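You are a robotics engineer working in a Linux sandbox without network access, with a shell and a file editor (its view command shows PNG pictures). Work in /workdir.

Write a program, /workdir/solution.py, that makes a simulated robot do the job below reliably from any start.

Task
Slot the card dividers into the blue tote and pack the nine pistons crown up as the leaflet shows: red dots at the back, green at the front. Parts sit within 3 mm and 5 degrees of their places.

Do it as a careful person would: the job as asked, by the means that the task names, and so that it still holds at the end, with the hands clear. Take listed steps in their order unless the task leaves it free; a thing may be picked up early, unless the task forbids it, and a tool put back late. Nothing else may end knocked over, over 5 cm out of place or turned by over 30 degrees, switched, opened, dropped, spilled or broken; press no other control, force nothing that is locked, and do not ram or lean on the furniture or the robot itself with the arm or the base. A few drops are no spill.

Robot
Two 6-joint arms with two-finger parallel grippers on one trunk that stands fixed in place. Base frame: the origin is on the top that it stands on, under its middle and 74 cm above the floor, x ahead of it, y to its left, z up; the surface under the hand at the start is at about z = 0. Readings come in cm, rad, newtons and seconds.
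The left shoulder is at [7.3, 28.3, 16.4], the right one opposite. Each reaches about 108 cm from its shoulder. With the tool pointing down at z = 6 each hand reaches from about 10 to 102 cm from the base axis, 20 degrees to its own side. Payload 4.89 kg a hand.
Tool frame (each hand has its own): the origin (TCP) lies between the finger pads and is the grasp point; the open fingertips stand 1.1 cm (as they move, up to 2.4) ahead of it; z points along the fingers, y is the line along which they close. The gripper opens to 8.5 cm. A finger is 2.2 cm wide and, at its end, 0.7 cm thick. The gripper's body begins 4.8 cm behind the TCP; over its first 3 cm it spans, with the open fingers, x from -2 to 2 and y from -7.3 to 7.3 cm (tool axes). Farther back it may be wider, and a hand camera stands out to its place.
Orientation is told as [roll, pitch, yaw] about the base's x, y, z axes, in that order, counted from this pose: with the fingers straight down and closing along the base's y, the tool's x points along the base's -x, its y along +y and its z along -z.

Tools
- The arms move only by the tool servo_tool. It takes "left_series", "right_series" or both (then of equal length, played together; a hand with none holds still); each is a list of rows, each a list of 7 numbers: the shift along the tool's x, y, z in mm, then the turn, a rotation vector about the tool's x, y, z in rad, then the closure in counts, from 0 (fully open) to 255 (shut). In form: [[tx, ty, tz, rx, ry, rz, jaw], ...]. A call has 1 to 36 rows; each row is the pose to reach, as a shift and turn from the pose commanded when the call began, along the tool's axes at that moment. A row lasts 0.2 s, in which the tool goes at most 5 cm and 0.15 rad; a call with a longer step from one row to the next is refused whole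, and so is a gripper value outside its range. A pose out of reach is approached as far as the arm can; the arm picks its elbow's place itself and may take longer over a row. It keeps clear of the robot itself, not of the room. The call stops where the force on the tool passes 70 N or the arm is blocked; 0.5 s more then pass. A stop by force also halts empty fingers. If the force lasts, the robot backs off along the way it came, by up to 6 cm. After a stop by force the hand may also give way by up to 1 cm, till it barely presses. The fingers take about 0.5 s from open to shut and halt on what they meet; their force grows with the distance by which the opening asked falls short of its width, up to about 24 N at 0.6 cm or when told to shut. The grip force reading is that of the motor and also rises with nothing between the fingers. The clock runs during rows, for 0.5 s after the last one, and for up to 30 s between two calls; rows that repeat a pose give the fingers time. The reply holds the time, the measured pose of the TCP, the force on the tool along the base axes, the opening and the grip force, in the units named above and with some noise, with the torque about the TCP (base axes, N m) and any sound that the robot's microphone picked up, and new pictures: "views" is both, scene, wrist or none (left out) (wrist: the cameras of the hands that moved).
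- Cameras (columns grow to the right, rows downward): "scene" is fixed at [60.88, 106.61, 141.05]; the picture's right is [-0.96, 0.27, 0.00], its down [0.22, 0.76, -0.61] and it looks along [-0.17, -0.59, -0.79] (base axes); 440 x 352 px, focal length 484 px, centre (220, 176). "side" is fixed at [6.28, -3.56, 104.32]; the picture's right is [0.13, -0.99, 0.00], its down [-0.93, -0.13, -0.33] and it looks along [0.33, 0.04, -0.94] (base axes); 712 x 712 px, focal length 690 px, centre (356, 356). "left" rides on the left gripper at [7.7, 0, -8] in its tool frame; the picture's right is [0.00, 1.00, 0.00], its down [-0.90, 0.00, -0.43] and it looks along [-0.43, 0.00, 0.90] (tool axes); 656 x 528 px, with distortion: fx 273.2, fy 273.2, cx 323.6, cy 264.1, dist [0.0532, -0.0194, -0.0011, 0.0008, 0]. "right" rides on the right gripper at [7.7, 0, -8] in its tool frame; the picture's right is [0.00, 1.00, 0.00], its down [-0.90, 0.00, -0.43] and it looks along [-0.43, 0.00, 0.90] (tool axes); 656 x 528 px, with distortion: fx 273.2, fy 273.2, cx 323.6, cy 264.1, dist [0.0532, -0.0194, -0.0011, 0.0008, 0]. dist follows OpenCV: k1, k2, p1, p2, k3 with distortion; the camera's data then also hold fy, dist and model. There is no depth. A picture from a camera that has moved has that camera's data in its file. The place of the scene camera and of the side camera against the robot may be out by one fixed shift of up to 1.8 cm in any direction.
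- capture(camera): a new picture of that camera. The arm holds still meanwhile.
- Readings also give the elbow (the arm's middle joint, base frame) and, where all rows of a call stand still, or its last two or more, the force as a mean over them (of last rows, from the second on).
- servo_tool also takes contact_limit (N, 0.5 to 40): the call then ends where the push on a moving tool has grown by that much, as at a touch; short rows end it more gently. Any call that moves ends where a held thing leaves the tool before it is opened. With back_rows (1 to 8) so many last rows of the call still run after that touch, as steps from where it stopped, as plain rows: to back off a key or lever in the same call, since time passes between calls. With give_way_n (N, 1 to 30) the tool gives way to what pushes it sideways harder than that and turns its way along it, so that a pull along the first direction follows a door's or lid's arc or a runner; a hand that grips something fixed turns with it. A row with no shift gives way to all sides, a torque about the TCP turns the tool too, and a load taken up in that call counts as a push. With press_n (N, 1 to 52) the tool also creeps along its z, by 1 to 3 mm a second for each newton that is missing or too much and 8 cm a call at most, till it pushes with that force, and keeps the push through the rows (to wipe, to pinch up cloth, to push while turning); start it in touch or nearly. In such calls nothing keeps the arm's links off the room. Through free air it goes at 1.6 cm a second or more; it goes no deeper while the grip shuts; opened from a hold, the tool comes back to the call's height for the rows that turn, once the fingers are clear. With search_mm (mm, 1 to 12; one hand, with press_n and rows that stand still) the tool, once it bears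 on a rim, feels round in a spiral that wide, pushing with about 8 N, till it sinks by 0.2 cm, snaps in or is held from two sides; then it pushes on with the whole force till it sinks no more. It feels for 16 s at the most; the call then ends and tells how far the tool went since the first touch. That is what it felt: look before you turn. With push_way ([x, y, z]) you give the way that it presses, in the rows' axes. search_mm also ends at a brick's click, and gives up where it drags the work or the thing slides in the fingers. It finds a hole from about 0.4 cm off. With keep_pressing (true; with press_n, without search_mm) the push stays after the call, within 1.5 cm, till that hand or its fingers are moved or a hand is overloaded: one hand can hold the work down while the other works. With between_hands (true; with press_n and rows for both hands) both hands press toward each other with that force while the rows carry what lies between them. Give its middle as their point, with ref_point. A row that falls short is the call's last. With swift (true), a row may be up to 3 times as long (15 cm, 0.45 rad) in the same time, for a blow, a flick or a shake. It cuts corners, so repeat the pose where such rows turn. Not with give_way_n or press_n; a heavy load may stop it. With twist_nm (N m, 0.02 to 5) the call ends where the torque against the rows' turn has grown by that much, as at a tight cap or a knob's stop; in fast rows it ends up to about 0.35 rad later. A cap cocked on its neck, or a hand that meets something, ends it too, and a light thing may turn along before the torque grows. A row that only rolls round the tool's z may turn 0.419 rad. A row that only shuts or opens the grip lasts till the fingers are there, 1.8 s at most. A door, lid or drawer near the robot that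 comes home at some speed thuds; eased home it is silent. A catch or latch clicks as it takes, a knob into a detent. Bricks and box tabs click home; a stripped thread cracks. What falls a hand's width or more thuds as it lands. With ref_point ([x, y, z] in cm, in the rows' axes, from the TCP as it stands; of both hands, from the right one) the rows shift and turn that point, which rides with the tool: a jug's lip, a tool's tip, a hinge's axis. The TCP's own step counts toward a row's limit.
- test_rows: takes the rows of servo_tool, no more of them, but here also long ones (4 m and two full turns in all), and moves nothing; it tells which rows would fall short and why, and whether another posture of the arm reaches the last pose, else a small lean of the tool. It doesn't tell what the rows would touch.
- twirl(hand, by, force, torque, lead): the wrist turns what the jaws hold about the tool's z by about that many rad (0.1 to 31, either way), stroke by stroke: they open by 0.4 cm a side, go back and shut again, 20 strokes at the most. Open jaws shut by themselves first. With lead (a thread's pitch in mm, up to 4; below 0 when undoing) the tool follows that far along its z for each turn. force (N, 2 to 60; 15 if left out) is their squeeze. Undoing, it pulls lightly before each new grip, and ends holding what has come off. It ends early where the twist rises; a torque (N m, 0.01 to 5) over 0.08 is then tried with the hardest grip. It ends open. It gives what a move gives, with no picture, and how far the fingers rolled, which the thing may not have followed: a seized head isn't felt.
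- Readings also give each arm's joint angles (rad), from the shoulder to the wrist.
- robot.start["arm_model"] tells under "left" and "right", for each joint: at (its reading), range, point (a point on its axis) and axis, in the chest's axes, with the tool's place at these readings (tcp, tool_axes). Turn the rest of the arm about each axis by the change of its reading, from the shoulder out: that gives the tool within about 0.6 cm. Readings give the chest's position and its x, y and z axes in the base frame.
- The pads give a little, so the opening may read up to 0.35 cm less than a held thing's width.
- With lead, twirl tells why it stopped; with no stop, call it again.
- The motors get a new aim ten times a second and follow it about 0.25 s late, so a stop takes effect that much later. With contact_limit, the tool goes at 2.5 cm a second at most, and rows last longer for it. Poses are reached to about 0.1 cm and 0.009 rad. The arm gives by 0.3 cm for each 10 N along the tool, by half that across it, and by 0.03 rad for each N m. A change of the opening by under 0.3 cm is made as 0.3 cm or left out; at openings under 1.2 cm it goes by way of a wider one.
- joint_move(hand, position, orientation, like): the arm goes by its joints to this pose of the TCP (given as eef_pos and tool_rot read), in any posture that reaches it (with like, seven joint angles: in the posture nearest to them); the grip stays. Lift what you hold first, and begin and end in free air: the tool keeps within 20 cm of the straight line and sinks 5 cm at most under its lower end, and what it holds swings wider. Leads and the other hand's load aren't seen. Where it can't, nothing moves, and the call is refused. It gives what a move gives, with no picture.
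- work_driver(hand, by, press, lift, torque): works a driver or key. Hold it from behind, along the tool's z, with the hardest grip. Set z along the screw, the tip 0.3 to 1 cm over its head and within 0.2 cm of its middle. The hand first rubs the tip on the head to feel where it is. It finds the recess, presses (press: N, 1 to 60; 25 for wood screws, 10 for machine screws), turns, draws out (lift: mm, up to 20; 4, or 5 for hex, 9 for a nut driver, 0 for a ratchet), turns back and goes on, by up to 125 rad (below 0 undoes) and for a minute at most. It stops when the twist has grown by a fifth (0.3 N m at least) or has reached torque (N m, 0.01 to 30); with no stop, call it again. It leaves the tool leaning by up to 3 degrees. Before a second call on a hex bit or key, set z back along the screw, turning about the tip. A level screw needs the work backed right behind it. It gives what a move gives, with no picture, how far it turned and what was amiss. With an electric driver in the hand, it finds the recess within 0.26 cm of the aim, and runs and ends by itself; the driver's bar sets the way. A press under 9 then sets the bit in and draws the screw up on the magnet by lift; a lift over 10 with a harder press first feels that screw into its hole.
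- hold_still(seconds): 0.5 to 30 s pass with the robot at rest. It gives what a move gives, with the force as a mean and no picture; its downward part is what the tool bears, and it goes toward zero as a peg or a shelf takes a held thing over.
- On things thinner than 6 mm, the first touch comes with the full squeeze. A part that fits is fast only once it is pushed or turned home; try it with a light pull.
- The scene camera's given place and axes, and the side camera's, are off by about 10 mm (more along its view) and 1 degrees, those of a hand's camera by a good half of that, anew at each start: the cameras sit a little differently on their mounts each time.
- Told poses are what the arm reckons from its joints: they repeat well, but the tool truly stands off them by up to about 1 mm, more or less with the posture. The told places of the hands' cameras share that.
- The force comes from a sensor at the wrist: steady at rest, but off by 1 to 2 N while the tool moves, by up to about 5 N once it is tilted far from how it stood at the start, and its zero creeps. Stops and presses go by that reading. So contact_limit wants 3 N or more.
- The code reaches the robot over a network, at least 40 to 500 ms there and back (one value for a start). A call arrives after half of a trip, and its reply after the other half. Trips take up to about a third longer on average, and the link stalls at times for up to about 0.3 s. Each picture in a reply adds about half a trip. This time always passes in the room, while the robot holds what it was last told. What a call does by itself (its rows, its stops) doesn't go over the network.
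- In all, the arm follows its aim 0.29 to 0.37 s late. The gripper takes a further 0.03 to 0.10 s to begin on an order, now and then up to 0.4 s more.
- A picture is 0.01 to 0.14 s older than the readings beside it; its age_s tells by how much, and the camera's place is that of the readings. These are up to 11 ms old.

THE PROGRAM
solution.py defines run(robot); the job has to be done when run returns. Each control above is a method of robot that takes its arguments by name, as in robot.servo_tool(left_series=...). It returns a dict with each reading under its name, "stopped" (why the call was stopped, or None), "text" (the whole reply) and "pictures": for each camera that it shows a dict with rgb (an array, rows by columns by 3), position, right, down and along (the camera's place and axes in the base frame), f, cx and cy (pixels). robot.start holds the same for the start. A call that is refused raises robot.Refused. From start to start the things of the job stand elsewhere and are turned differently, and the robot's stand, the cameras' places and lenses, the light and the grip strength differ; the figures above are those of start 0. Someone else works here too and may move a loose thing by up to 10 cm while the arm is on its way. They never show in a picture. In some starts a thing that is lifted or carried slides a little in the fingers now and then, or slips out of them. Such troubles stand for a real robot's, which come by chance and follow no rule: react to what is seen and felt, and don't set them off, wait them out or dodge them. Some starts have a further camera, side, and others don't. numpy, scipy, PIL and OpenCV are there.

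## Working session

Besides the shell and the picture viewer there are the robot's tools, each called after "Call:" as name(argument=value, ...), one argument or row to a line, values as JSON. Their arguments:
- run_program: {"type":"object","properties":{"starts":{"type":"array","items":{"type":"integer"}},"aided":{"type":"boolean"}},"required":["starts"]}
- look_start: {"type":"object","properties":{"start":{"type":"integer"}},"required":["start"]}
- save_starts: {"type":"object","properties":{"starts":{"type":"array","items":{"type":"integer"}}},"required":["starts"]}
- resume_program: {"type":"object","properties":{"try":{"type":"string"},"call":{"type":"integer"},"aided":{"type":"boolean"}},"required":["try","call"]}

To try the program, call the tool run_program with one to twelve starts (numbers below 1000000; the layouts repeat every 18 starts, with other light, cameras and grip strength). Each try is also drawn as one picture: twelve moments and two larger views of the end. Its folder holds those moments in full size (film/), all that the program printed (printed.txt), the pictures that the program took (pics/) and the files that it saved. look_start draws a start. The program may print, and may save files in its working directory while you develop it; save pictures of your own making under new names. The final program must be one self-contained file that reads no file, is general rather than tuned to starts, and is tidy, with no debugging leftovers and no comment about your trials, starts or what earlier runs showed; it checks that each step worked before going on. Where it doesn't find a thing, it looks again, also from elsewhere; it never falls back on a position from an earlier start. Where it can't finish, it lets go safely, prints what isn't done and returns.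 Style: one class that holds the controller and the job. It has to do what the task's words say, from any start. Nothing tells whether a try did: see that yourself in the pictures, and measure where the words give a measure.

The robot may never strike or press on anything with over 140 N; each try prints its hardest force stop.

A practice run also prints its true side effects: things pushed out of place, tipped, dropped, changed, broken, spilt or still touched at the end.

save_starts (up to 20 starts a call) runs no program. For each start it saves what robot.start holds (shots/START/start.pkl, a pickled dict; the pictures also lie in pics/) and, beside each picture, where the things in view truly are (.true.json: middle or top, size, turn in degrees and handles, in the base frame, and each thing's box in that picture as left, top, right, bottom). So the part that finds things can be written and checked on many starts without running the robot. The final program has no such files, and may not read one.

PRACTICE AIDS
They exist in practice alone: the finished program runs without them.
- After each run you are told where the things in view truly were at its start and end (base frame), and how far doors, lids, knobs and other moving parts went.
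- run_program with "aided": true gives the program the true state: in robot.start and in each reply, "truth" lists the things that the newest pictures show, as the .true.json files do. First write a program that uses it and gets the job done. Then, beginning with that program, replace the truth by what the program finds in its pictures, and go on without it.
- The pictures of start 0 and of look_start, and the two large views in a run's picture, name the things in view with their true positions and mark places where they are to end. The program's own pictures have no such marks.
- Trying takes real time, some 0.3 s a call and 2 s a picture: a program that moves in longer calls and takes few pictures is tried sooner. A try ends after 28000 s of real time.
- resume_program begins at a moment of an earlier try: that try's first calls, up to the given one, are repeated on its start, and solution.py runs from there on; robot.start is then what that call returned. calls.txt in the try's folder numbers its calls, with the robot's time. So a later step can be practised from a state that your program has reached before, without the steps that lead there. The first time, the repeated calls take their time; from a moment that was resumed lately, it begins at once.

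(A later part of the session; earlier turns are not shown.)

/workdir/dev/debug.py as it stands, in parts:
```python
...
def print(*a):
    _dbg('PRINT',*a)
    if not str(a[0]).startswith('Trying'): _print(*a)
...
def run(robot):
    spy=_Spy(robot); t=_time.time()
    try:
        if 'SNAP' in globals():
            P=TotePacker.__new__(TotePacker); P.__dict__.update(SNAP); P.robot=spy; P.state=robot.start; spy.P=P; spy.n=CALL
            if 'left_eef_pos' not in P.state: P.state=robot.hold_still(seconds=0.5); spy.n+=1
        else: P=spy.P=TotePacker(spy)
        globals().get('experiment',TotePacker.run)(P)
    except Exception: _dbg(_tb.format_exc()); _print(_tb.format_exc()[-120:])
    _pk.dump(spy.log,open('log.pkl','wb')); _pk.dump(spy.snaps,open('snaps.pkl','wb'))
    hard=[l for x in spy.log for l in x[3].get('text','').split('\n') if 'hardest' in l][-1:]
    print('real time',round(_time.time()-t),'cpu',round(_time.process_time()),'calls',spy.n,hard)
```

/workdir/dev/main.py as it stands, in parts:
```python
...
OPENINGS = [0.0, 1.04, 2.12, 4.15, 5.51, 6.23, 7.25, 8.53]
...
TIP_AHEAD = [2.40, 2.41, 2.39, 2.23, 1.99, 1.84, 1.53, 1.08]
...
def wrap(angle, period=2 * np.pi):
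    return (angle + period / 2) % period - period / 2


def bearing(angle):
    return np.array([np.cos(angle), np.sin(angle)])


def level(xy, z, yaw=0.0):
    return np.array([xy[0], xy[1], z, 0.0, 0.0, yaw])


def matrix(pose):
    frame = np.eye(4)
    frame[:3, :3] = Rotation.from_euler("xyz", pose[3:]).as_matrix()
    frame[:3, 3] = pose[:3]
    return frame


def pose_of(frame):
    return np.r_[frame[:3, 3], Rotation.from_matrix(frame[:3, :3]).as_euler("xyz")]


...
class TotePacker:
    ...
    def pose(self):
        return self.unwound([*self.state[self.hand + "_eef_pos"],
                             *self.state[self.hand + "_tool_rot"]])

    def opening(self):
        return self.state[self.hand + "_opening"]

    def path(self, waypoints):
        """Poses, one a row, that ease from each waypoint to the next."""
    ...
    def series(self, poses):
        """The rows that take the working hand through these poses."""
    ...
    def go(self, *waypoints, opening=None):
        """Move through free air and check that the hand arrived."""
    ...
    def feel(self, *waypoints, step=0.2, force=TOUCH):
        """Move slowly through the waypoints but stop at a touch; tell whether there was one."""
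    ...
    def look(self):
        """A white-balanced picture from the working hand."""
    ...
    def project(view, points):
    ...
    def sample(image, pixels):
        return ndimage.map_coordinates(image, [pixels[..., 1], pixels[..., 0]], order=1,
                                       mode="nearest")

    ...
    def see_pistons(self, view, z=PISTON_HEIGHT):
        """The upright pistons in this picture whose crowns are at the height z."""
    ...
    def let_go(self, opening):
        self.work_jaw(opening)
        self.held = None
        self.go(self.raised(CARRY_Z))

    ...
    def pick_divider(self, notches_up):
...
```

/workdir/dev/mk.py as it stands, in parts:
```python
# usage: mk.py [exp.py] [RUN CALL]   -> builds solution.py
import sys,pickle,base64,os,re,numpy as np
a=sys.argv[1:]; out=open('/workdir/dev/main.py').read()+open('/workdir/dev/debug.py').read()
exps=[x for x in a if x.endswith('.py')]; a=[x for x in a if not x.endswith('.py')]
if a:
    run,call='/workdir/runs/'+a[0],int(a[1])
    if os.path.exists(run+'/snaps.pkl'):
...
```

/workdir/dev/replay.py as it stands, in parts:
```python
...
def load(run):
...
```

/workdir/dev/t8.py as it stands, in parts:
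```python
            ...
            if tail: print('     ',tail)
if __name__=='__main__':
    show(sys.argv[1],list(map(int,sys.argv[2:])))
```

View /workdir/dev/a.png

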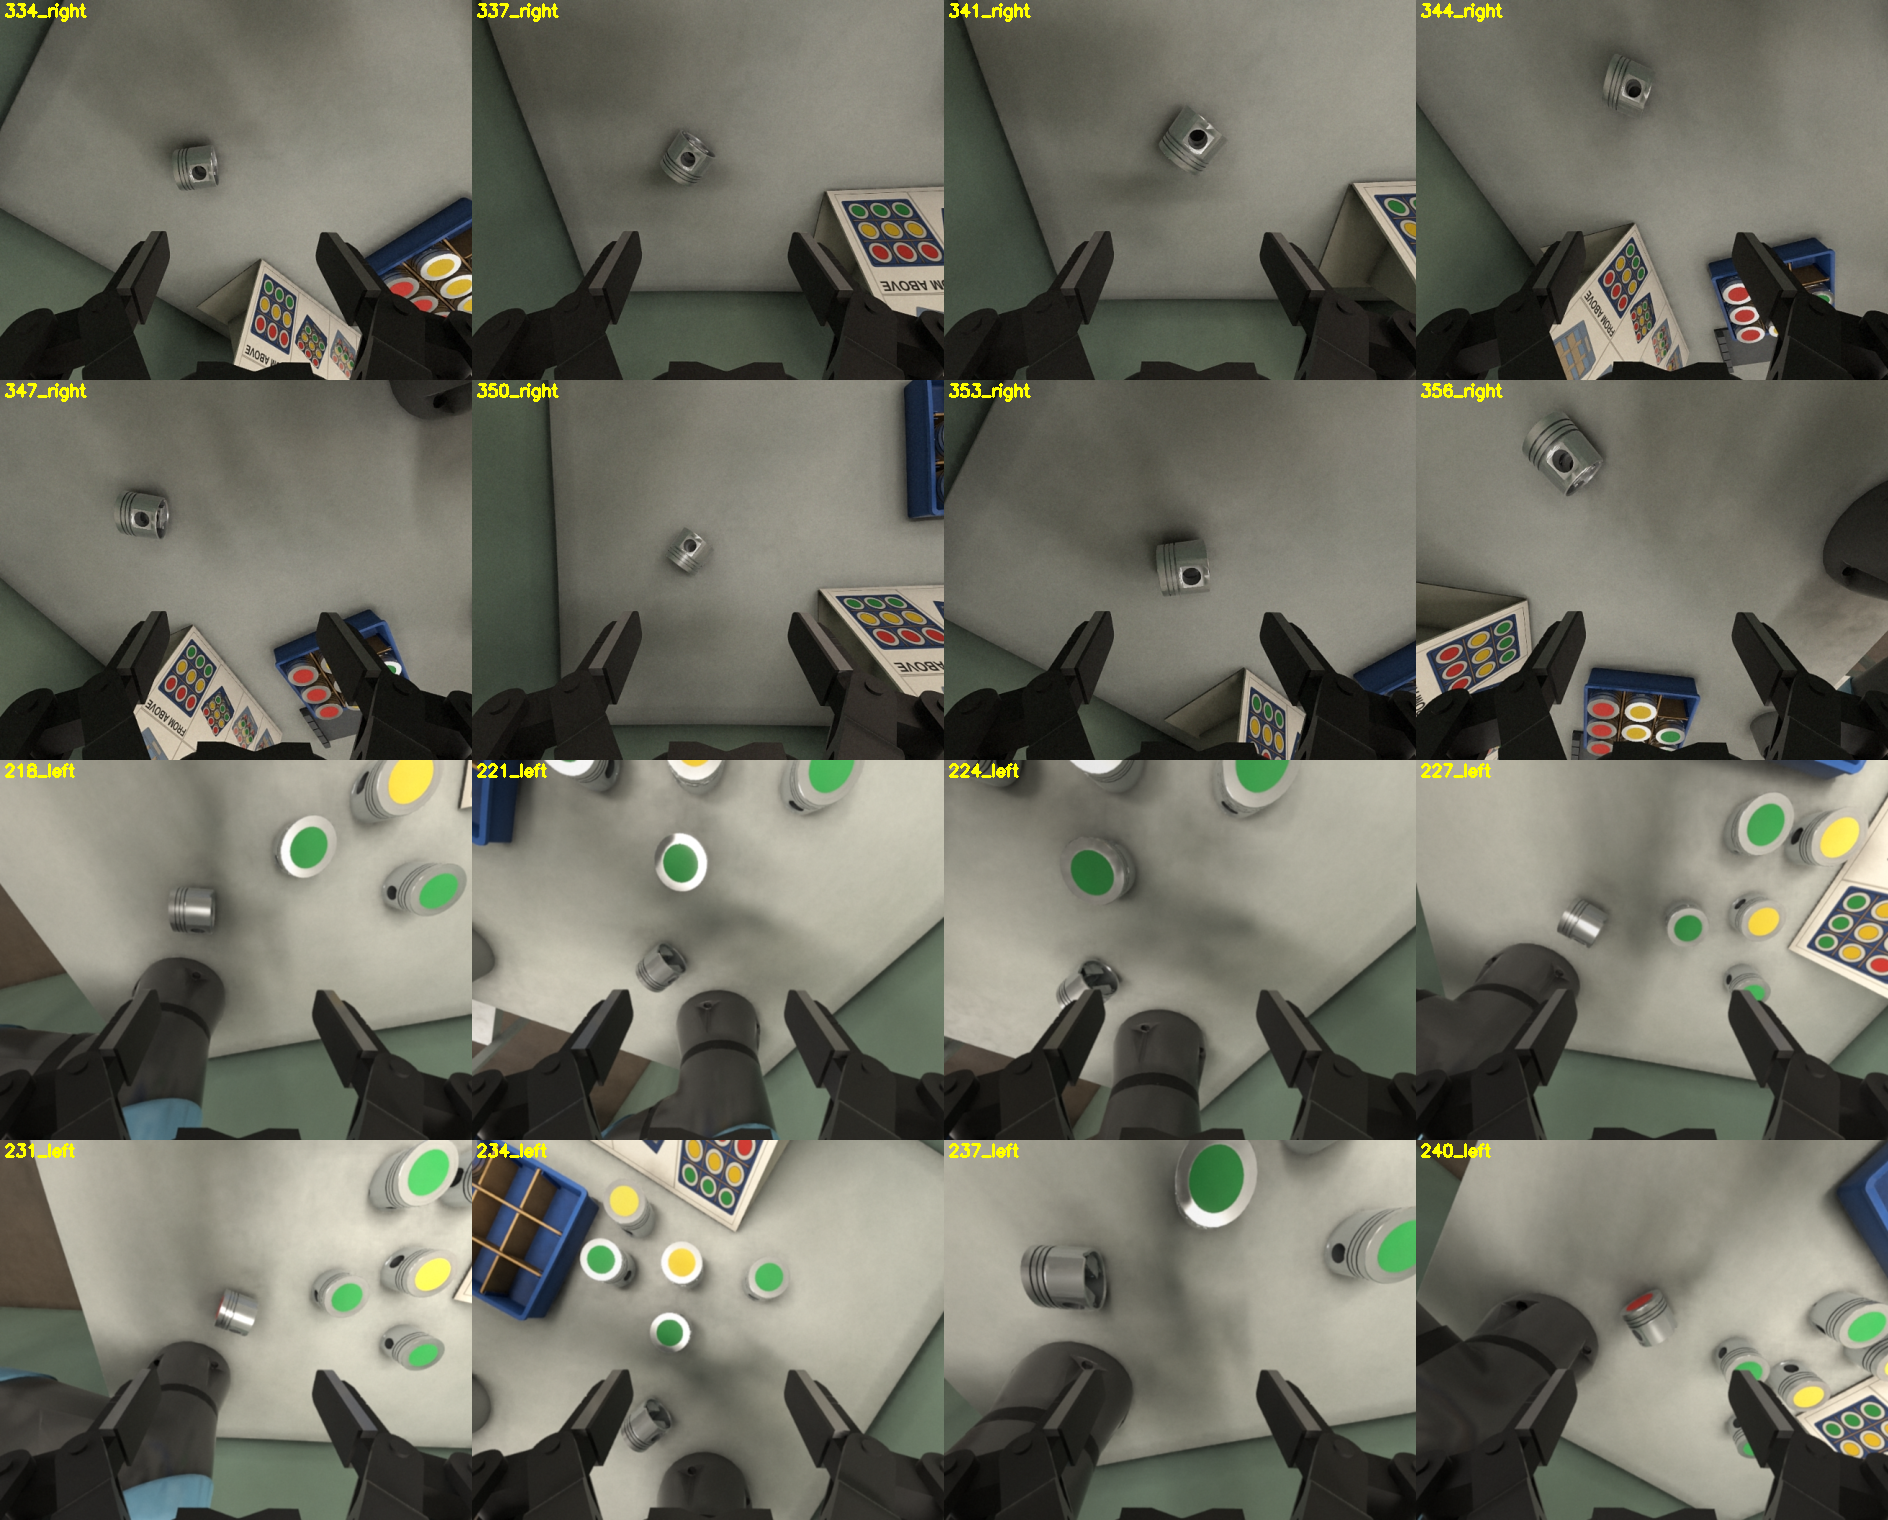

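```bash
cd /workdir; cat > dev/t16.py <<'EOF'
import sys; sys.path.insert(0,'dev')
from replay import *
from scipy.signal import find_peaks
for run in ('012_start9','012_start10','012_start13'):
  P,caps,view=load(run)
  for c in caps:
    if c.st[c.hand+'_opening']>5.4 and c.st[c.hand+'_opening']<5.7 and c.st[c.hand+'_eef_pos'][2]<6.5:
        v=view(c); hp=v.hand[:3,3]
        ps=[p for p in P.see_pistons(v) if np.linalg.norm(p.pose[:2]-hp[:2])<1]
        if not ps: continue
        p=ps[0].pose; a0=np.arctan2(*(v.camera[:2,3]-p[:2])[::-1])
        al=a0+np.linspace(-0.3,0.3,31); s=np.arange(-0.3,5.0,0.02)
        pts=np.array([[p[0]+2.8*np.cos(a),p[1]+2.8*np.sin(a),4.8-d] for d in s for a in al])
        g=P.sample(v.rgb.mean(axis=2),P.project(v,pts)).reshape(len(s),-1).mean(axis=1)
        k,pr=find_peaks(-g,prominence=8); print(run,c.n,np.round(s[k],2),np.round(pr['prominences']/g[k],2))
EOF
python dev/t16.py
```

```text
012_start9 137 [0.74 1.22 1.7 ] [0.8  0.54 0.74]
012_start9 153 [0.74 1.24 1.7 ] [0.63 0.46 0.62]
012_start9 169 [0.72 1.2  1.68 2.9 ] [0.92 0.61 0.84 0.15]
012_start9 185 [0.74 1.22 1.7 ] [0.76 0.59 0.7 ]
012_start9 201 [0.72 1.22 1.7  2.74] [1.02 0.41 0.64 0.55]
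012_start9 237 [0.76 1.24 1.72 2.8 ] [1.85 1.14 1.76 1.64]
012_start9 253 [0.72 1.22 1.68] [1.84 1.13 1.41]
012_start9 269 [0.74 1.22 1.68] [2.11 1.59 1.94]
012_start9 285 [0.74 1.24 1.7 ] [4.76 1.74 3.07]
012_start10 160 [0.74 1.24 1.7 ] [0.59 0.32 0.55]
012_start10 176 [0.74 1.22 1.7  2.96] [0.47 0.36 0.53 0.11]
012_start10 187 [1.52] [0.15]
012_start13 156 [0.72 1.22 1.68 3.06] [0.97 0.72 1.03 0.11]
012_start13 172 [0.74 1.24 1.72 2.52] [0.86 0.57 0.79 0.34]
012_start13 192 [0.74 1.24 1.7  2.34] [1.03 0.88 1.36 0.45]
012_start13 208 [0.12 0.72 1.22 1.68] [0.08 1.79 1.04 1.74]
012_start13 224 [0.72 1.24 1.7  2.64] [1.3  0.82 1.48 0.88]
012_start13 244 [0.74 1.24 1.72] [0.56 0.63 0.96]
012_start13 260 [0.76 1.26 1.72] [1.05 0.72 1.16]
012_start13 276 [0.76 1.26 1.72] [1.03 0.58 1.19]
012_start13 296 [0.72 1.22 1.68] [1.35 1.03 1.58]
```

```bash
cd /workdir; python - <<'EOF'
import json,glob
for k in range(18):
    T={}
    for f in glob.glob(f'shots/{k}/pics/*.true.json'):
        d=json.load(open(f)); d=d if isinstance(d,list) else d.get('things',d)
        for t in d:
            if 'leaflet' in t['name'] or 'blue' in t['name'] or 'rest' in t['name']: T[t['name'][:4]]=t
    if 'tote' in T and 'blue' in T:
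        l,b=T['tote'],T['blue']; print(k,l['centre'],l.get('size'),l['yaw'],'d',round(l['centre'][0]-b['centre'][0],1),round(l['centre'][1]-b['centre'][1],1),'tote',b['centre'][:2], T.get('divi',{}).get('centre'))
    else: print(k,list(T))
EOF
python -c "
import pickle;s=pickle.load(open('/workdir/shots/0/start.pkl','rb'));print(s['arm_model']['left']['point'][0],s['arm_model']['right']['point'][0])"
```

```text
0 [62.8, -3.9, 13.3] [42.0, 19.3, 26.5] -92.0 d 34.6 -3.8 tote [28.2, -0.1] [34.7, 20.5, 1.0]
1 [62.7, 3.4, 13.3] [42.0, 19.3, 26.5] -91.0 d 29.4 -1.1 tote [33.3, 4.5] [34.7, 25.5, 1.0]
2 [55.7, -2.7, 13.3] [42.0, 19.3, 26.5] -90.0 d 27.0 2.1 tote [28.7, -4.8] [29.7, 15.5, 1.0]
3 [60.3, 7.6, 13.3] [42.0, 19.3, 26.5] -90.0 d 31.5 8.5 tote [28.8, -0.9] [33.8, 20.1, 1.0]
4 [56.8, 0.3, 13.3] [42.0, 19.3, 26.5] -87.0 d 25.1 7.0 tote [31.7, -6.7] [29.5, 14.7, 1.0]
5 [62.1, -2.8, 13.3] [42.0, 19.3, 26.5] -91.0 d 33.5 -3.1 tote [28.6, 0.3] [34.7, 20.5, 1.0]
6 [57.7, -8.5, 13.3] [42.0, 19.3, 26.5] -91.0 d 33.6 -2.6 tote [24.1, -5.9] [29.7, 15.5, 1.0]
7 [62.5, -0.3, 13.3] [42.0, 19.3, 26.5] -89.0 d 32.7 0.1 tote [29.8, -0.4] [34.7, 20.5, 1.0]
8 [52.0, -1.2, 13.3] [42.0, 19.3, 26.5] -90.0 d 31.6 -10.6 tote [20.4, 9.4] [24.7, 30.5, 1.0]
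9 [60.7, -0.7, 13.3] [42.0, 19.3, 26.5] -88.0 d 30.3 -0.8 tote [30.4, 0.1] [34.7, 20.5, 1.0]
10 []
11 [61.9, 2.1, 13.3] [42.0, 19.3, 26.5] -93.0 d 27.3 3.1 tote [34.6, -1.0] [34.9, 20.4, 1.0]
12 [55.9, 0.8, 13.3] [42.0, 19.3, 26.5] -92.0 d 29.6 -4.7 tote [26.3, 5.5] [29.7, 25.5, 1.0]
13 [56.4, 3.4, 13.3] [42.0, 19.3, 26.5] -90.0 d 27.2 3.7 tote [29.2, -0.3] None
14 [61.1, 1.5, 13.3] [42.0, 19.3, 26.5] -90.0 d 29.8 1.4 tote [31.3, 0.1] [28.0, 20.2, 1.0]
15 []
16 [61.2, -7.0, 13.3] [42.0, 19.3, 26.5] -88.0 d 30.7 -7.0 tote [30.5, 0.0] [34.7, 20.5, 1.0]
17 [63.6, -1.0, 13.3] [42.0, 19.3, 26.5] -90.0 d 27.3 -0.4 tote [36.3, -0.6] [34.7, 20.5, 1.0]
[6.0, 42.0, 0.0] [6.0, -42.0, 0.0]
```

```bash
cd /workdir; grep -v "^   test" runs/012_start13/debug.txt | sed -n 1,12p | cut -c1-260; cat > dev/e21.py <<'EOF'
def _cards(P):
    P.look(); return [t for t in P.robot.truth if 'card' in t['name']]
def experiment(P):
    P.rest=level((29.7,20.5),4.0,0.0)
    P.pick_divider(True)
    spot=np.array([42.0,20.0])
    P.go(level((14,8),10,0)); 
    P.go(np.array([12.0,12,9,0.35,0,np.pi/2-0.3]))
    P.feel(np.array([12.0,12,2.0,0.35,0,np.pi/2-0.3]),step=0.25,force=3)
    P.let_go(8.5)
    print([(t['centre'],t['yaw'],t['tilt'],t['foot_top_z']) for t in _cards(P)])
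EOF
python dev/mk.py e21.py 012_start13 35
```

```text
   [5] park: right
   [20] calibrate: left [ 0.495  0.143 -1.564  0.008 -0.005 -0.009] [29.34  -0.273  0.     0.     0.     0.07 ]
   [32] survey: [('r', 20.1, -16.3), ('r', 40.5, 34.2), ('y', 23.3, 37.2), ('y', 40.2, -16.4), ('g', 32.3, -18.7), ('r', 13.7, -26.8), ('y', 42.1, -27.4), ('g', 20.4, -39.1), ('g', 31.1, -28.8)] [29.916 20.532  4.     0.     0.    -0.001] [ -9.5 -63. ]
   [35] view_tote: [29.37 -0.23  0.07]
   [35] find_front: [29.37 -0.23  0.    0.    0.    0.07]
   [38] see_dividers: [([29.87, 15.09, 0.0], True), ([29.84, 25.91, 0.0], False), ([29.86, 18.69, 0.0], True), ([29.84, 22.32, 0.0], False)]
   [42] feel: False short [-0.003  0.008  0.03  -0.002 -0.003 -0.004] [0.4, 0.9, 0.0]
   [44] fit_held: left card [ 1.034 -0.022  0.267 -0.008  0.003  0.001] 0.28 err [ 0.17 -0.01  0.  ] card d 0
   [48] view_tote: [29.325 -0.26   0.068]
   [48] fit_held: left card [ 0.977  0.012  0.267 -0.008  0.003  0.002] 0.28 err [ 0.16 -0.05 -0.04] card d 0
   [49] feel: True short [ 0.059  0.037  1.63   0.003 -0.001  0.001] [-0.8, 0.4, 0.4]
   [50] square_divider: [ 0.977  0.012  0.266 -0.008  0.004  0.002]
```

Call:
resume_program(
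  try="runs/012_start13",
  call=35,
  aided=true,
)

```text
start 13: the program ran to its end; ended at 89 s after 16 calls; force stops 0; side effects: none; picture: runs/015_start13/film.png
truly, at the start (base frame, cm): blue piston tote middle [29.2, -0.3, 1.9], turned -86.0 degrees; card divider middle [29.7, 25.9, 2.3], turned -90.0 degrees; card divider middle [29.7, 22.3, 2.3], turned -90.0 degrees; card divider middle [29.7, 18.7, 2.3], turned -90.0 degrees; card divider middle [29.7, 15.1, 2.3], turned -90.0 degrees; red-dot piston middle [19.9, -16.2, 2.4], turned -75.0 degrees; red-dot piston middle [40.4, 34.2, 2.4], turned -60.0 degrees; red-dot piston middle [13.5, -26.7, 2.4], turned -21.0 degrees; yellow-dot piston middle [42.0, -27.4, 2.4], turned 47.0 degrees; yellow-dot piston middle [40.0, -16.4, 2.4], turned 96.0 degrees; yellow-dot piston middle [23.3, 37.2, 2.4], turned 151.0 degrees; green-dot piston middle [32.0, -18.7, 2.4], turned -174.0 degrees; green-dot piston middle [20.2, -39.1, 2.4], turned -124.0 degrees; green-dot piston middle [30.9, -28.8, 2.4], turned -97.0 degrees; tote leaflet middle [56.4, 3.4, 13.3], turned -90.0 degrees
truly, at the end (base frame, cm): blue piston tote middle [29.7, -0.5, 1.9], turned -87.0 degrees; card divider middle [29.7, 26.0, 2.3], turned -90.0 degrees; card divider middle [29.7, 22.4, 2.3], turned -90.0 degrees; card divider middle [29.7, 18.8, 2.3], turned -90.0 degrees; card divider middle [12.9, 12.5, 0.2], turned -17.0 degrees; red-dot piston middle [19.9, -16.2, 2.4], turned -75.0 degrees; red-dot piston middle [40.4, 34.2, 2.4], turned -60.0 degrees; red-dot piston middle [13.5, -26.7, 2.4], turned -21.0 degrees; yellow-dot piston middle [42.0, -27.4, 2.4], turned 47.0 degrees; yellow-dot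 piston middle [40.0, -16.4, 2.4], turned 96.0 degrees; yellow-dot piston middle [23.3, 37.2, 2.4], turned 151.0 degrees; green-dot piston middle [32.0, -18.7, 2.4], turned -174.0 degrees; green-dot piston middle [20.2, -39.1, 2.4], turned -124.0 degrees; green-dot piston middle [30.9, -28.8, 2.4], turned -97.0 degrees; divider rest middle [29.7, 20.6, 1.0], turned -90.0 degrees; tote leaflet middle [56.4, 3.4, 13.3], turned -90.0 degrees
[([29.7, 26.0, 2.3], -90.0, 180, [0.6, 4.0]), ([29.7, 22.4, 2.3], -90.0, 180, [0.6, 4.0]), ([29.7, 18.8, 2.3], -90.0, 0, [0.6, 4.0]), ([12.9, 12.5, 0.2], -17.0, 90, [0.0, 0.3])]
real time 19 cpu 1 calls 51 []
```

```bash
cd /workdir; cat > dev/e22.py <<'EOF'
def _stray(P):
    P.look(); c=[t for t in P.robot.truth if 'card' in t['name'] and t['centre'][0]<22]
    return c[0] if c else None
def _show(P,tag):
    t=_stray(P); print(tag,t and (t['centre'],t['yaw'],t['tilt'],t['foot_top_z']),P.state['left_force'],P.opening())
def experiment(P):
    for rho,extra in ((0.0,0.3),(0.17,0.3),(0.33,0.3)):
        P.go(level((16,13),12,1.27),opening=5.5)
        t=_stray(P); yaw=np.radians(t['yaw']+90); yaw=1.27+wrap(yaw-1.27,np.pi); c=np.array(t['centre'][:2]); e=bearing(yaw-np.pi/2); w=5.5
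        def at(inward,z):
            p=np.r_[c+e*(inward-1.7),z,-rho,0,yaw]
            return pose_of(matrix(p)@matrix(level((0,-w/2),np.interp(w,OPENINGS,TIP_AHEAD))))
        P.go(at(-0.6,2.0))
        print('touch',P.feel(at(-0.6,-0.4),step=0.1,force=3), 'z of pad edge', round(P.pose()[2]-at(-0.6,0)[2],2),P.state['left_force'])
        z0=P.pose()[2]-at(-0.6,0)[2]+0.03
        print(P.feel(at(0.2,z0),step=0.1,force=8)); _show(P,'pushed')
        arc=[at(0.2+3.4*(1-np.cos(g))+extra*3.4*np.sin(g),z0+3.4*np.sin(g)) for g in np.linspace(0.02,0.7,20)]
        P.state=P.robot.servo_tool(**P.series(arc),contact_limit=8); _show(P,'lifted')
        P.go(at(-1,5),at(-1,10)); _show(P,'away')
EOF
python dev/mk.py e22.py 015_start13 51
```

```text
Traceback (most recent call last):
  File "/workdir/dev/mk.py", line 8, in <module>
    sn=pickle.load(open(run+'/snaps.pkl','rb')); blob=sn[min(k for k in sn if k>=call)]
                                                         ~~~^^^^^^^^^^^^^^^^^^^^^^^^^^
ValueError: min() iterable argument is empty
```

Call:
resume_program(
  try="runs/015_start13",
  call=51,
  aided=true,
)

```text
start 13: the program ran to its end; ended at 121 s after 16 calls; force stops 0; side effects: none; picture: runs/016_start13/film.png
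truly, at the start (base frame, cm): blue piston tote middle [29.2, -0.3, 1.9], turned -86.0 degrees; card divider middle [29.7, 25.9, 2.3], turned -90.0 degrees; card divider middle [29.7, 22.3, 2.3], turned -90.0 degrees; card divider middle [29.7, 18.7, 2.3], turned -90.0 degrees; card divider middle [29.7, 15.1, 2.3], turned -90.0 degrees; red-dot piston middle [19.9, -16.2, 2.4], turned -75.0 degrees; red-dot piston middle [40.4, 34.2, 2.4], turned -60.0 degrees; red-dot piston middle [13.5, -26.7, 2.4], turned -21.0 degrees; yellow-dot piston middle [42.0, -27.4, 2.4], turned 47.0 degrees; yellow-dot piston middle [40.0, -16.4, 2.4], turned 96.0 degrees; yellow-dot piston middle [23.3, 37.2, 2.4], turned 151.0 degrees; green-dot piston middle [32.0, -18.7, 2.4], turned -174.0 degrees; green-dot piston middle [20.2, -39.1, 2.4], turned -124.0 degrees; green-dot piston middle [30.9, -28.8, 2.4], turned -97.0 degrees; tote leaflet middle [56.4, 3.4, 13.3], turned -90.0 degrees
truly, at the end (base frame, cm): blue piston tote middle [29.7, -0.5, 1.9], turned -87.0 degrees; card divider middle [29.7, 26.0, 2.3], turned -90.0 degrees; card divider middle [29.7, 22.4, 2.3], turned -90.0 degrees; card divider middle [13.0, 12.5, 0.5], turned -17.0 degrees; card divider middle [13.1, 12.4, 0.2], turned -16.0 degrees; red-dot piston middle [19.9, -16.2, 2.4], turned -75.0 degrees; red-dot piston middle [40.4, 34.2, 2.4], turned -60.0 degrees; red-dot piston middle [13.5, -26.7, 2.4], turned -21.0 degrees; yellow-dot piston middle [42.0, -27.4, 2.4], turned 47.0 degrees; yellow-dot piston middle [40.0, -16.4, 2.4], turned 96.0 degrees; yellow-dot piston middle [23.3, 37.2, 2.4], turned 151.0 degrees; green-dot piston middle [32.0, -18.7, 2.4], turned -174.0 degrees; green-dot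 piston middle [20.2, -39.1, 2.4], turned -124.0 degrees; green-dot piston middle [30.9, -28.8, 2.4], turned -97.0 degrees; divider rest middle [29.7, 20.6, 1.0], turned -90.0 degrees; tote leaflet middle [56.4, 3.4, 13.3], turned -90.0 degrees
[([29.7, 26.0, 2.3], -90.0, 180, [0.6, 4.0]), ([29.7, 22.4, 2.3], -90.0, 180, [0.6, 4.0]), ([13.0, 12.5, 0.5], -17.0, 90, [0.3, 0.6]), ([13.1, 12.4, 0.2], -16.0, 90, [0.0, 0.3])]
real time 19 cpu 1 calls 51 []
```

```bash
cd /workdir; python - <<'EOF'
s=open('dev/debug.py').read()
s=s.replace("    _pk.dump(spy.log,","    spy.snaps[spy.n]=_pk.dumps({k:v for k,v in P.__dict__.items() if k not in('robot','state')})\n    _pk.dump(spy.log,")
open('dev/debug.py','w').write(s)
s=open('dev/mk.py').read()
s=s.replace("sn[min(k for k in sn if k>=call)]","sn[min([k for k in sn if k>=call] or [max(sn)])]")
s=s.replace("import sys,pickle,base64,os,re,numpy as np\n","import sys,pickle,base64,os,re,numpy as np\nopen('/workdir/solution.py','w').write('def run(robot):\\n    print(\"BUILD FAILED\")\\n')\n")
open('dev/mk.py','w').write(s)
EOF
python dev/mk.py e22.py 015_start13 51; tail -3 runs/015_start13/calls.txt
```

```text
49 86.7 s servo_tool
50 88.8 s servo_tool
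51 89.0 s capture
```

Call:
resume_program(
  try="runs/015_start13",
  call=51,
  aided=true,
)

```text
start 13: the program ran to its end; ended at 148 s after 30 calls; force stops 0; side effects: none; picture: runs/017_start13/film.png
truly, at the start (base frame, cm): blue piston tote middle [29.2, -0.3, 1.9], turned -86.0 degrees; card divider middle [29.7, 25.9, 2.3], turned -90.0 degrees; card divider middle [29.7, 22.3, 2.3], turned -90.0 degrees; card divider middle [29.7, 18.7, 2.3], turned -90.0 degrees; card divider middle [29.7, 15.1, 2.3], turned -90.0 degrees; red-dot piston middle [19.9, -16.2, 2.4], turned -75.0 degrees; red-dot piston middle [40.4, 34.2, 2.4], turned -60.0 degrees; red-dot piston middle [13.5, -26.7, 2.4], turned -21.0 degrees; yellow-dot piston middle [42.0, -27.4, 2.4], turned 47.0 degrees; yellow-dot piston middle [40.0, -16.4, 2.4], turned 96.0 degrees; yellow-dot piston middle [23.3, 37.2, 2.4], turned 151.0 degrees; green-dot piston middle [32.0, -18.7, 2.4], turned -174.0 degrees; green-dot piston middle [20.2, -39.1, 2.4], turned -124.0 degrees; green-dot piston middle [30.9, -28.8, 2.4], turned -97.0 degrees; tote leaflet middle [56.4, 3.4, 13.3], turned -90.0 degrees
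truly, at the end (base frame, cm): blue piston tote middle [29.7, -0.5, 1.9], turned -87.0 degrees; card divider middle [29.7, 26.0, 2.3], turned -90.0 degrees; card divider middle [29.7, 22.4, 2.3], turned -90.0 degrees; card divider middle [29.7, 18.8, 2.3], turned -90.0 degrees; card divider middle [13.6, 12.3, 0.2], turned -17.0 degrees; red-dot piston middle [19.9, -16.2, 2.4], turned -75.0 degrees; red-dot piston middle [40.4, 34.2, 2.4], turned -60.0 degrees; red-dot piston middle [13.5, -26.7, 2.4], turned -21.0 degrees; yellow-dot piston middle [42.0, -27.4, 2.4], turned 47.0 degrees; yellow-dot piston middle [40.0, -16.4, 2.4], turned 96.0 degrees; yellow-dot piston middle [23.3, 37.2, 2.4], turned 151.0 degrees; green-dot piston middle [32.0, -18.7, 2.4], turned -174.0 degrees; green-dot piston middle [20.2, -39.1, 2.4], turned -124.0 degrees; green-dot piston middle [30.9, -28.8, 2.4], turned -97.0 degrees; divider rest middle [29.7, 20.6, 1.0], turned -90.0 degrees; tote leaflet middle [56.4, 3.4, 13.3], turned -90.0 degrees
touch True z of pad edge -0.0 [-0.6, 0.4, 0.1]
False
pushed ([13.1, 12.5, 0.2], -17.0, 90, [0.0, 0.3]) [-0.3, 1.1, 0.1] 5.47
lifted ([13.2, 12.5, 0.2], -17.0, 90, [0.0, 0.3]) [-0.3, 0.6, -0.9] 5.47
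away ([13.2, 12.5, 0.2], -17.0, 90, [0.0, 0.3]) [-0.3, 0.3, -0.2] 5.47
touch True z of pad edge 0.07 [0.4, 0.5, 1.4]
False
pushed ([13.2, 12.4, 0.2], -17.0, 90, [0.0, 0.3]) [-0.4, 0.1, 1.3] 5.47
lifted ([13.4, 12.4, 0.2], -17.0, 90, [0.0, 0.3]) [-0.9, 0.8, 0.9] 5.47
away ([13.4, 12.4, 0.2], -17.0, 90, [0.0, 0.3]) [-0.2, 0.1, 0.7] 5.47
touch True z of pad edge 0.17 [0.1, 1.7, 2.0]
False
pushed ([13.6, 12.3, 0.2], -18.0, 90, [0.0, 0.3]) [-0.1, 0.3, 0.9] 5.47
lifted ([13.6, 12.3, 0.2], -17.0, 90, [0.0, 0.3]) [-0.4, 0.2, 0.7] 5.47
away ([13.6, 12.3, 0.2], -17.0, 90, [0.0, 0.3]) [-0.8, 0.6, 1.3] 5.47
real time 23 cpu 1 calls 81 []
```

```bash
cd /workdir; sed -i 's/((0.0,0.3),(0.17,0.3),(0.33,0.3))/((0.45,0.3),(0.55,0.2),(0.65,0.6))/; s/P.go(at(-0.6,2.0))/P.go(at(-0.6,8.0),at(-0.6,2.0))/' dev/e22.py; python dev/mk.py e22.py 015_start13 51
```

```text
(no output)
```

Call:
resume_program(
  try="runs/015_start13",
  call=51,
  aided=true,
)

```text
start 13: the program ran to its end; ended at 115 s after 13 calls; force stops 0; side effects: none; picture: runs/018_start13/film.png
truly, at the start (base frame, cm): blue piston tote middle [29.2, -0.3, 1.9], turned -86.0 degrees; card divider middle [29.7, 25.9, 2.3], turned -90.0 degrees; card divider middle [29.7, 22.3, 2.3], turned -90.0 degrees; card divider middle [29.7, 18.7, 2.3], turned -90.0 degrees; card divider middle [29.7, 15.1, 2.3], turned -90.0 degrees; red-dot piston middle [19.9, -16.2, 2.4], turned -75.0 degrees; red-dot piston middle [40.4, 34.2, 2.4], turned -60.0 degrees; red-dot piston middle [13.5, -26.7, 2.4], turned -21.0 degrees; yellow-dot piston middle [42.0, -27.4, 2.4], turned 47.0 degrees; yellow-dot piston middle [40.0, -16.4, 2.4], turned 96.0 degrees; yellow-dot piston middle [23.3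, 37.2, 2.4], turned 151.0 degrees; green-dot piston middle [32.0, -18.7, 2.4], turned -174.0 degrees; green-dot piston middle [20.2, -39.1, 2.4], turned -124.0 degrees; green-dot piston middle [30.9, -28.8, 2.4], turned -97.0 degrees; tote leaflet middle [56.4, 3.4, 13.3], turned -90.0 degrees
truly, at the end (base frame, cm): blue piston tote middle [29.7, -0.5, 1.9], turned -87.0 degrees; card divider middle [29.7, 26.0, 2.3], turned -90.0 degrees; card divider middle [29.7, 22.4, 2.3], turned -90.0 degrees; card divider middle [29.7, 18.8, 2.3], turned -90.0 degrees; card divider middle [12.9, 12.5, 0.2], turned -17.0 degrees; red-dot piston middle [19.9, -16.2, 2.4], turned -75.0 degrees; red-dot piston middle [40.4, 34.2, 2.4], turned -60.0 degrees; red-dot piston middle [13.5, -26.7, 2.4], turned -21.0 degrees; yellow-dot piston middle [42.0, -27.4, 2.4], turned 47.0 degrees; yellow-dot piston middle [40.0, -16.4, 2.4], turned 96.0 degrees; yellow-dot piston middle [23.3, 37.2, 2.4], turned 151.0 degrees; green-dot piston middle [32.0, -18.7, 2.4], turned -174.0 degrees; green-dot piston middle [20.2, -39.1, 2.4], turned -124.0 degrees; green-dot piston middle [30.9, -28.8, 2.4], turned -97.0 degrees; divider rest middle [29.7, 20.6, 1.0], turned -90.0 degrees; tote leaflet middle [56.4, 3.4, 13.3], turned -90.0 degrees
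touch False z of pad edge 1.15 [-0.5, 0.5, 2.0]
False
pushed ([12.9, 12.5, 0.2], -17.0, 90, [0.0, 0.3]) [-0.9, -0.3, 1.3] 5.47
lifted ([12.9, 12.5, 0.2], -17.0, 90, [0.0, 0.3]) [-1.1, 0.3, 0.8] 5.47
away ([12.9, 12.5, 0.2], -17.0, 90, [0.0, 0.3]) [-0.3, 0.0, 0.6] 5.47
  raise RuntimeError(f"the {self.hand} hand fell short of its goal")
RuntimeError: the left hand fell short of its goal

real time 8 cpu 1 calls 64 []
```

```bash
cd /workdir; cat > dev/e22.py <<'EOF'
def _stray(P):
    P.look(); c=[t for t in P.robot.truth if 'card' in t['name'] and t['centre'][1]>35]
    return c[0] if c else None
def _show(P,tag):
    t=_stray(P); print(tag,t and (t['centre'],t['yaw'],t['tilt'],t['foot_top_z']),P.state['left_force'],P.opening())
def experiment(P):
    P.rest=level((29.7,20.5),4.0,0.0)
    P.pick_divider(True)
    P.go(np.array([44.0,47,10,0,0,0]),np.array([44.0,47,7,0.35,0,0]))
    P.feel(np.array([44.0,47,2.0,0.35,0,0]),step=0.25,force=3)
    P.let_go(8.5)
    for rho,extra in ((0.45,0.3),(0.55,0.2),(0.65,0.6)):
        P.go(level((44,47),12,0),opening=5.5)
        t=_stray(P); yaw=np.radians(t['yaw']+90); yaw=wrap(yaw,np.pi); c=np.array(t['centre'][:2]); e=bearing(yaw-np.pi/2); w=5.5
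        def at(inward,z):
            p=np.r_[c+e*(inward-1.7),z,-rho,0,yaw]
            return pose_of(matrix(p)@matrix(level((0,-w/2),np.interp(w,OPENINGS,TIP_AHEAD))))
        P.go(at(-0.6,2.0))
        print('touch',P.feel(at(-0.6,-0.4),step=0.1,force=3), 'z of pad edge', round(P.pose()[2]-at(-0.6,0)[2],2),P.state['left_force'])
        z0=P.pose()[2]-at(-0.6,0)[2]+0.0
        print(P.feel(at(0.2,z0),step=0.1,force=8)); _show(P,'pushed')
        arc=[at(0.2+3.4*(1-np.cos(g))+extra*3.4*np.sin(g),z0+3.4*np.sin(g)) for g in np.linspace(0.02,0.7,20)]
        P.state=P.robot.servo_tool(**P.series(arc),contact_limit=8); _show(P,'lifted')
        P.go(at(-1,5),at(-1,10))
EOF
python dev/mk.py e22.py 012_start13 35
```

```text
(no output)
```

Call:
resume_program(
  try="runs/012_start13",
  call=35,
  aided=true,
)

```text
start 13: the program ran to its end; ended at 146 s after 41 calls; force stops 0; side effects: none; picture: runs/019_start13/film.png
truly, at the start (base frame, cm): blue piston tote middle [29.2, -0.3, 1.9], turned -86.0 degrees; card divider middle [29.7, 25.9, 2.3], turned -90.0 degrees; card divider middle [29.7, 22.3, 2.3], turned -90.0 degrees; card divider middle [29.7, 18.7, 2.3], turned -90.0 degrees; card divider middle [29.7, 15.1, 2.3], turned -90.0 degrees; red-dot piston middle [19.9, -16.2, 2.4], turned -75.0 degrees; red-dot piston middle [40.4, 34.2, 2.4], turned -60.0 degrees; red-dot piston middle [13.5, -26.7, 2.4], turned -21.0 degrees; yellow-dot piston middle [42.0, -27.4, 2.4], turned 47.0 degrees; yellow-dot piston middle [40.0, -16.4, 2.4], turned 96.0 degrees; yellow-dot piston middle [23.3, 37.2, 2.4], turned 151.0 degrees; green-dot piston middle [32.0, -18.7, 2.4], turned -174.0 degrees; green-dot piston middle [20.2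, -39.1, 2.4], turned -124.0 degrees; green-dot piston middle [30.9, -28.8, 2.4], turned -97.0 degrees; tote leaflet middle [56.4, 3.4, 13.3], turned -90.0 degrees
truly, at the end (base frame, cm): blue piston tote middle [29.2, -0.3, 1.9], turned -86.0 degrees; card divider middle [29.7, 25.8, 2.3], turned -90.0 degrees; card divider middle [29.7, 22.2, 2.3], turned -90.0 degrees; card divider middle [29.7, 18.6, 2.3], turned -90.0 degrees; card divider middle [44.9, 45.6, 0.2], turned -90.0 degrees; red-dot piston middle [19.9, -16.2, 2.4], turned -75.0 degrees; red-dot piston middle [40.4, 34.2, 2.4], turned -60.0 degrees; red-dot piston middle [13.5, -26.7, 2.4], turned -21.0 degrees; yellow-dot piston middle [42.0, -27.4, 2.4], turned 47.0 degrees; yellow-dot piston middle [40.0, -16.4, 2.4], turned 96.0 degrees; yellow-dot piston middle [23.3, 37.2, 2.4], turned 151.0 degrees; green-dot piston middle [32.0, -18.7, 2.4], turned -174.0 degrees; green-dot piston middle [20.2, -39.1, 2.4], turned -124.0 degrees; green-dot piston middle [30.9, -28.8, 2.4], turned -97.0 degrees; divider rest middle [29.7, 20.4, 1.0], turned -90.0 degrees
touch True z of pad edge 0.22 [1.5, -1.0, 1.5]
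False
pushed ([44.9, 46.0, 0.2], -90.0, 90, [0.0, 0.3]) [1.2, 0.1, 0.9] 5.47
lifted ([44.9, 46.0, 0.2], -90.0, 90, [0.0, 0.3]) [1.6, -0.3, 0.3] 5.47
touch True z of pad edge 0.26 [1.3, -1.4, 2.7]
False
pushed ([44.9, 45.8, 0.2], -90.0, 90, [0.0, 0.3]) [1.9, -0.4, 1.5] 5.47
lifted ([44.9, 45.8, 0.2], -90.0, 90, [0.0, 0.3]) [1.1, 0.4, -0.1] 5.47
touch True z of pad edge 0.34 [1.6, -1.0, 1.9]
False
pushed ([44.9, 45.7, 0.2], -90.0, 90, [0.0, 0.3]) [1.7, 0.7, 1.1] 5.47
lifted ([44.9, 45.6, 0.2], -90.0, 90, [0.0, 0.3]) [1.2, -0.4, 0.7] 5.47
real time 28 cpu 1 calls 76 []
```

```bash
cd /workdir; cat > dev/t17.py <<'EOF'
import sys,time; sys.path.insert(0,'dev')
from replay import *
from scipy.spatial.transform import Rotation
rng=np.random.default_rng(0)
def ring_contrast(self, view, poses):
    axes = Rotation.from_euler("xyz", poses[:, 3:]).as_matrix()[:, :, 2]
    side = np.cross(axes, view.camera[:3, 3] - poses[:, :3])
    side /= np.linalg.norm(side, axis=1, keepdims=True)
    arc = np.linspace(-0.9, 0.9, 7)[:, None, None, None]
    steps = np.arange(-3, 4)[:, None, None] * 0.24
    points = (poses[:, :3] + steps * axes + 2.8 * (np.cos(arc) * np.cross(side, axes) + np.sin(arc) * side))
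    shade = self.sample(view.shade, self.project(view, points.reshape(-1, 3))).reshape(7, 7, -1)
    dips = np.minimum(shade[:, :-1:2], shade[:, 2::2]) - shade[:, 1::2]
    return np.clip(dips / 0.1, -1, 1).mean(axis=(0, 1))
def find(P,views,place,known,N=12000):
    for v in views: v.shade=np.log(v.rgb.mean(axis=2)+10)
    def score(poses):
        s=sum(np.maximum(ring_contrast(P,v,poses),0) for v in views)/len(views)
        for k in known: s[np.linalg.norm(poses[:,:2]-k,axis=1)<4]=0
        s[(poses[:,2]<1)|(poses[:,2]>9)]=0
        return s
    # seeds
    C=np.c_[place+rng.uniform(-14,14,(200000,2)),rng.uniform(1,6,200000)]
    busy=[]
    for v in views:
        b=cv2.blur(np.minimum(cv2.morphologyEx(cv2.GaussianBlur(v.shade,(0,0),0.7),cv2.MORPH_BLACKHAT,np.ones((5,5))),0.15)*(v.hsv[...,1]<0.3)*(v.hsv[...,2]>40),(21,21))
        busy.append(P.sample(b,P.project(v,C)))
    busy=np.sort(busy,axis=0)[1 if len(views)>2 else 0]
    for k in known: busy[np.linalg.norm(C[:,:2]-k,axis=1)<4.5]=0
    C=C[np.argsort(-busy)[:8000]]; C=C[rng.integers(len(C),size=60000)]+rng.normal(size=(60000,3))*0.4
    pitch=np.where(rng.random(len(C))<0.6,np.pi/2,rng.uniform(0,np.pi/2,len(C))**2/(np.pi/2))
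    seeds=np.c_[C,np.zeros(len(C)),pitch,rng.uniform(-np.pi,np.pi,len(C))]
    sc=score(seeds); o=np.argsort(-sc)[:400]; seeds,sc=seeds[o],sc[o]
    spread=np.array([0.6,0.6,0.6,0.15,0.15,0.15])
    for k in range(25):
        tries=np.repeat(seeds,N//len(seeds),axis=0); tries=tries+rng.normal(size=tries.shape)*spread*rng.uniform(0.05,1,(len(tries),1))*0.93**k
        ts=score(tries).reshape(len(seeds),-1); b=ts.argmax(axis=1); better=ts.max(axis=1)>sc
        seeds[better]=tries.reshape(len(seeds),-1,6)[np.arange(len(seeds)),b][better]; sc=np.maximum(sc,ts.max(axis=1))
        o=np.argsort(-sc)[:max(10,int(len(seeds)*0.8))]; seeds,sc=seeds[o],sc[o]
    return seeds[0],sc[0],[round(float(ring_contrast(P,v,seeds[:1])[0]),2) for v in views]
if __name__=='__main__':
  for run,place in (('013_start9',(41.2,-39.5)),('014_start10',(18.6,-30.1))):
    P,caps,view=load(run); V=[view(c) for c in caps]
    known=[np.array(t['centre'][:2]) for c in caps for t in c.r['truth'] if 'dot' in t['name'] and t['tilt']<5]; known=np.unique(known,axis=0)
    lying=[t['centre'] for t in caps[0].r['truth'] if 'dot' in t['name'] and t['tilt']>5][0]; print(lying)
    for tri in ((0,1,2),(0,3,4),(3,5,7),(1,4,5),(2,6,7)):
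        t=time.time(); p,s,e=find(P,[V[k] for k in tri],np.array(place),known); a=M.matrix(p)[:3,2]
        print(tri,p[:3],a,round(s,2),e,round(time.time()-t,1))
        p,s,e=find(P,[V[k] for k in tri],np.array(place),list(known)+[np.array(lying[:2])]); print('     without it',p[:3],round(s,2),e)
EOF
python dev/t17.py
```

```text
[45.9, -42.4, 2.8]
(0, 1, 2) [ 46.991 -42.901   2.562] [-0.821  0.57  -0.   ] 1.0 [1.0, 1.0, 1.0] 6.7
     without it [ 50.198 -41.984   2.565] 0.24 [0.29, 0.42, -0.35]
(0, 3, 4) [ 46.829 -43.038   2.622] [-0.8    0.6    0.006] 1.0 [1.0, 1.0, 1.0] 6.9
     without it [ 50.011 -42.082   2.563] 0.27 [-0.34, 0.26, 0.55]
(3, 5, 7) [ 46.632 -43.203   2.973] [ 0.786 -0.619  0.007] 0.99 [1.0, 0.96, 1.0] 6.7
     without it [ 49.948 -53.086   3.531] 0.17 [0.18, -0.11, 0.32]
(1, 4, 5) [ 47.025 -42.938   2.684] [-0.809  0.587 -0.044] 0.98 [1.0, 1.0, 0.94] 7.9
     without it [ 49.867 -42.914   1.219] 0.3 [-0.57, 0.68, 0.21]
(2, 6, 7) [ 46.799 -43.163   2.672] [-0.795  0.606  0.001] 1.0 [1.0, 1.0, 1.0] 6.8
     without it [ 49.852 -40.942   1.035] 0.22 [0.14, 0.09, 0.41]
[13.8, -28.0, 2.8]
(0, 1, 2) [ 12.736 -27.663   2.771] [-0.946  0.322 -0.03 ] 0.81 [1.0, 0.99, 0.44] 6.3
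     without it [ 31.146 -16.42    2.686] 0.19 [-0.03, -0.25, 0.57]
(0, 3, 4) [ 12.613 -27.512   2.742] [-0.938  0.344  0.039] 0.94 [1.0, 0.98, 0.83] 6.1
     without it [ 13.893 -23.999   3.325] 0.21 [0.26, -0.24, 0.39]
(3, 5, 7) [ 12.695 -27.625   2.78 ] [ 0.941 -0.338  0.002] 0.98 [0.94, 0.99, 1.0] 6.3
     without it [ 32.217 -21.347   2.923] 0.19 [-0.54, -0.05, 0.57]
(1, 4, 5) [ 12.673 -27.627   2.735] [ 0.943 -0.334  0.006] 0.93 [0.99, 0.81, 1.0] 5.8
     without it [ 10.187 -24.887   2.684] 0.29 [0.34, -0.3, 0.52]
(2, 6, 7) [ 12.657 -27.688   2.784] [ 0.946 -0.324  0.014] 0.82 [0.45, 1.0, 1.0] 6.1
     without it [  9.305 -26.797   1.712] 0.26 [-0.2, 0.78, -0.23]
```

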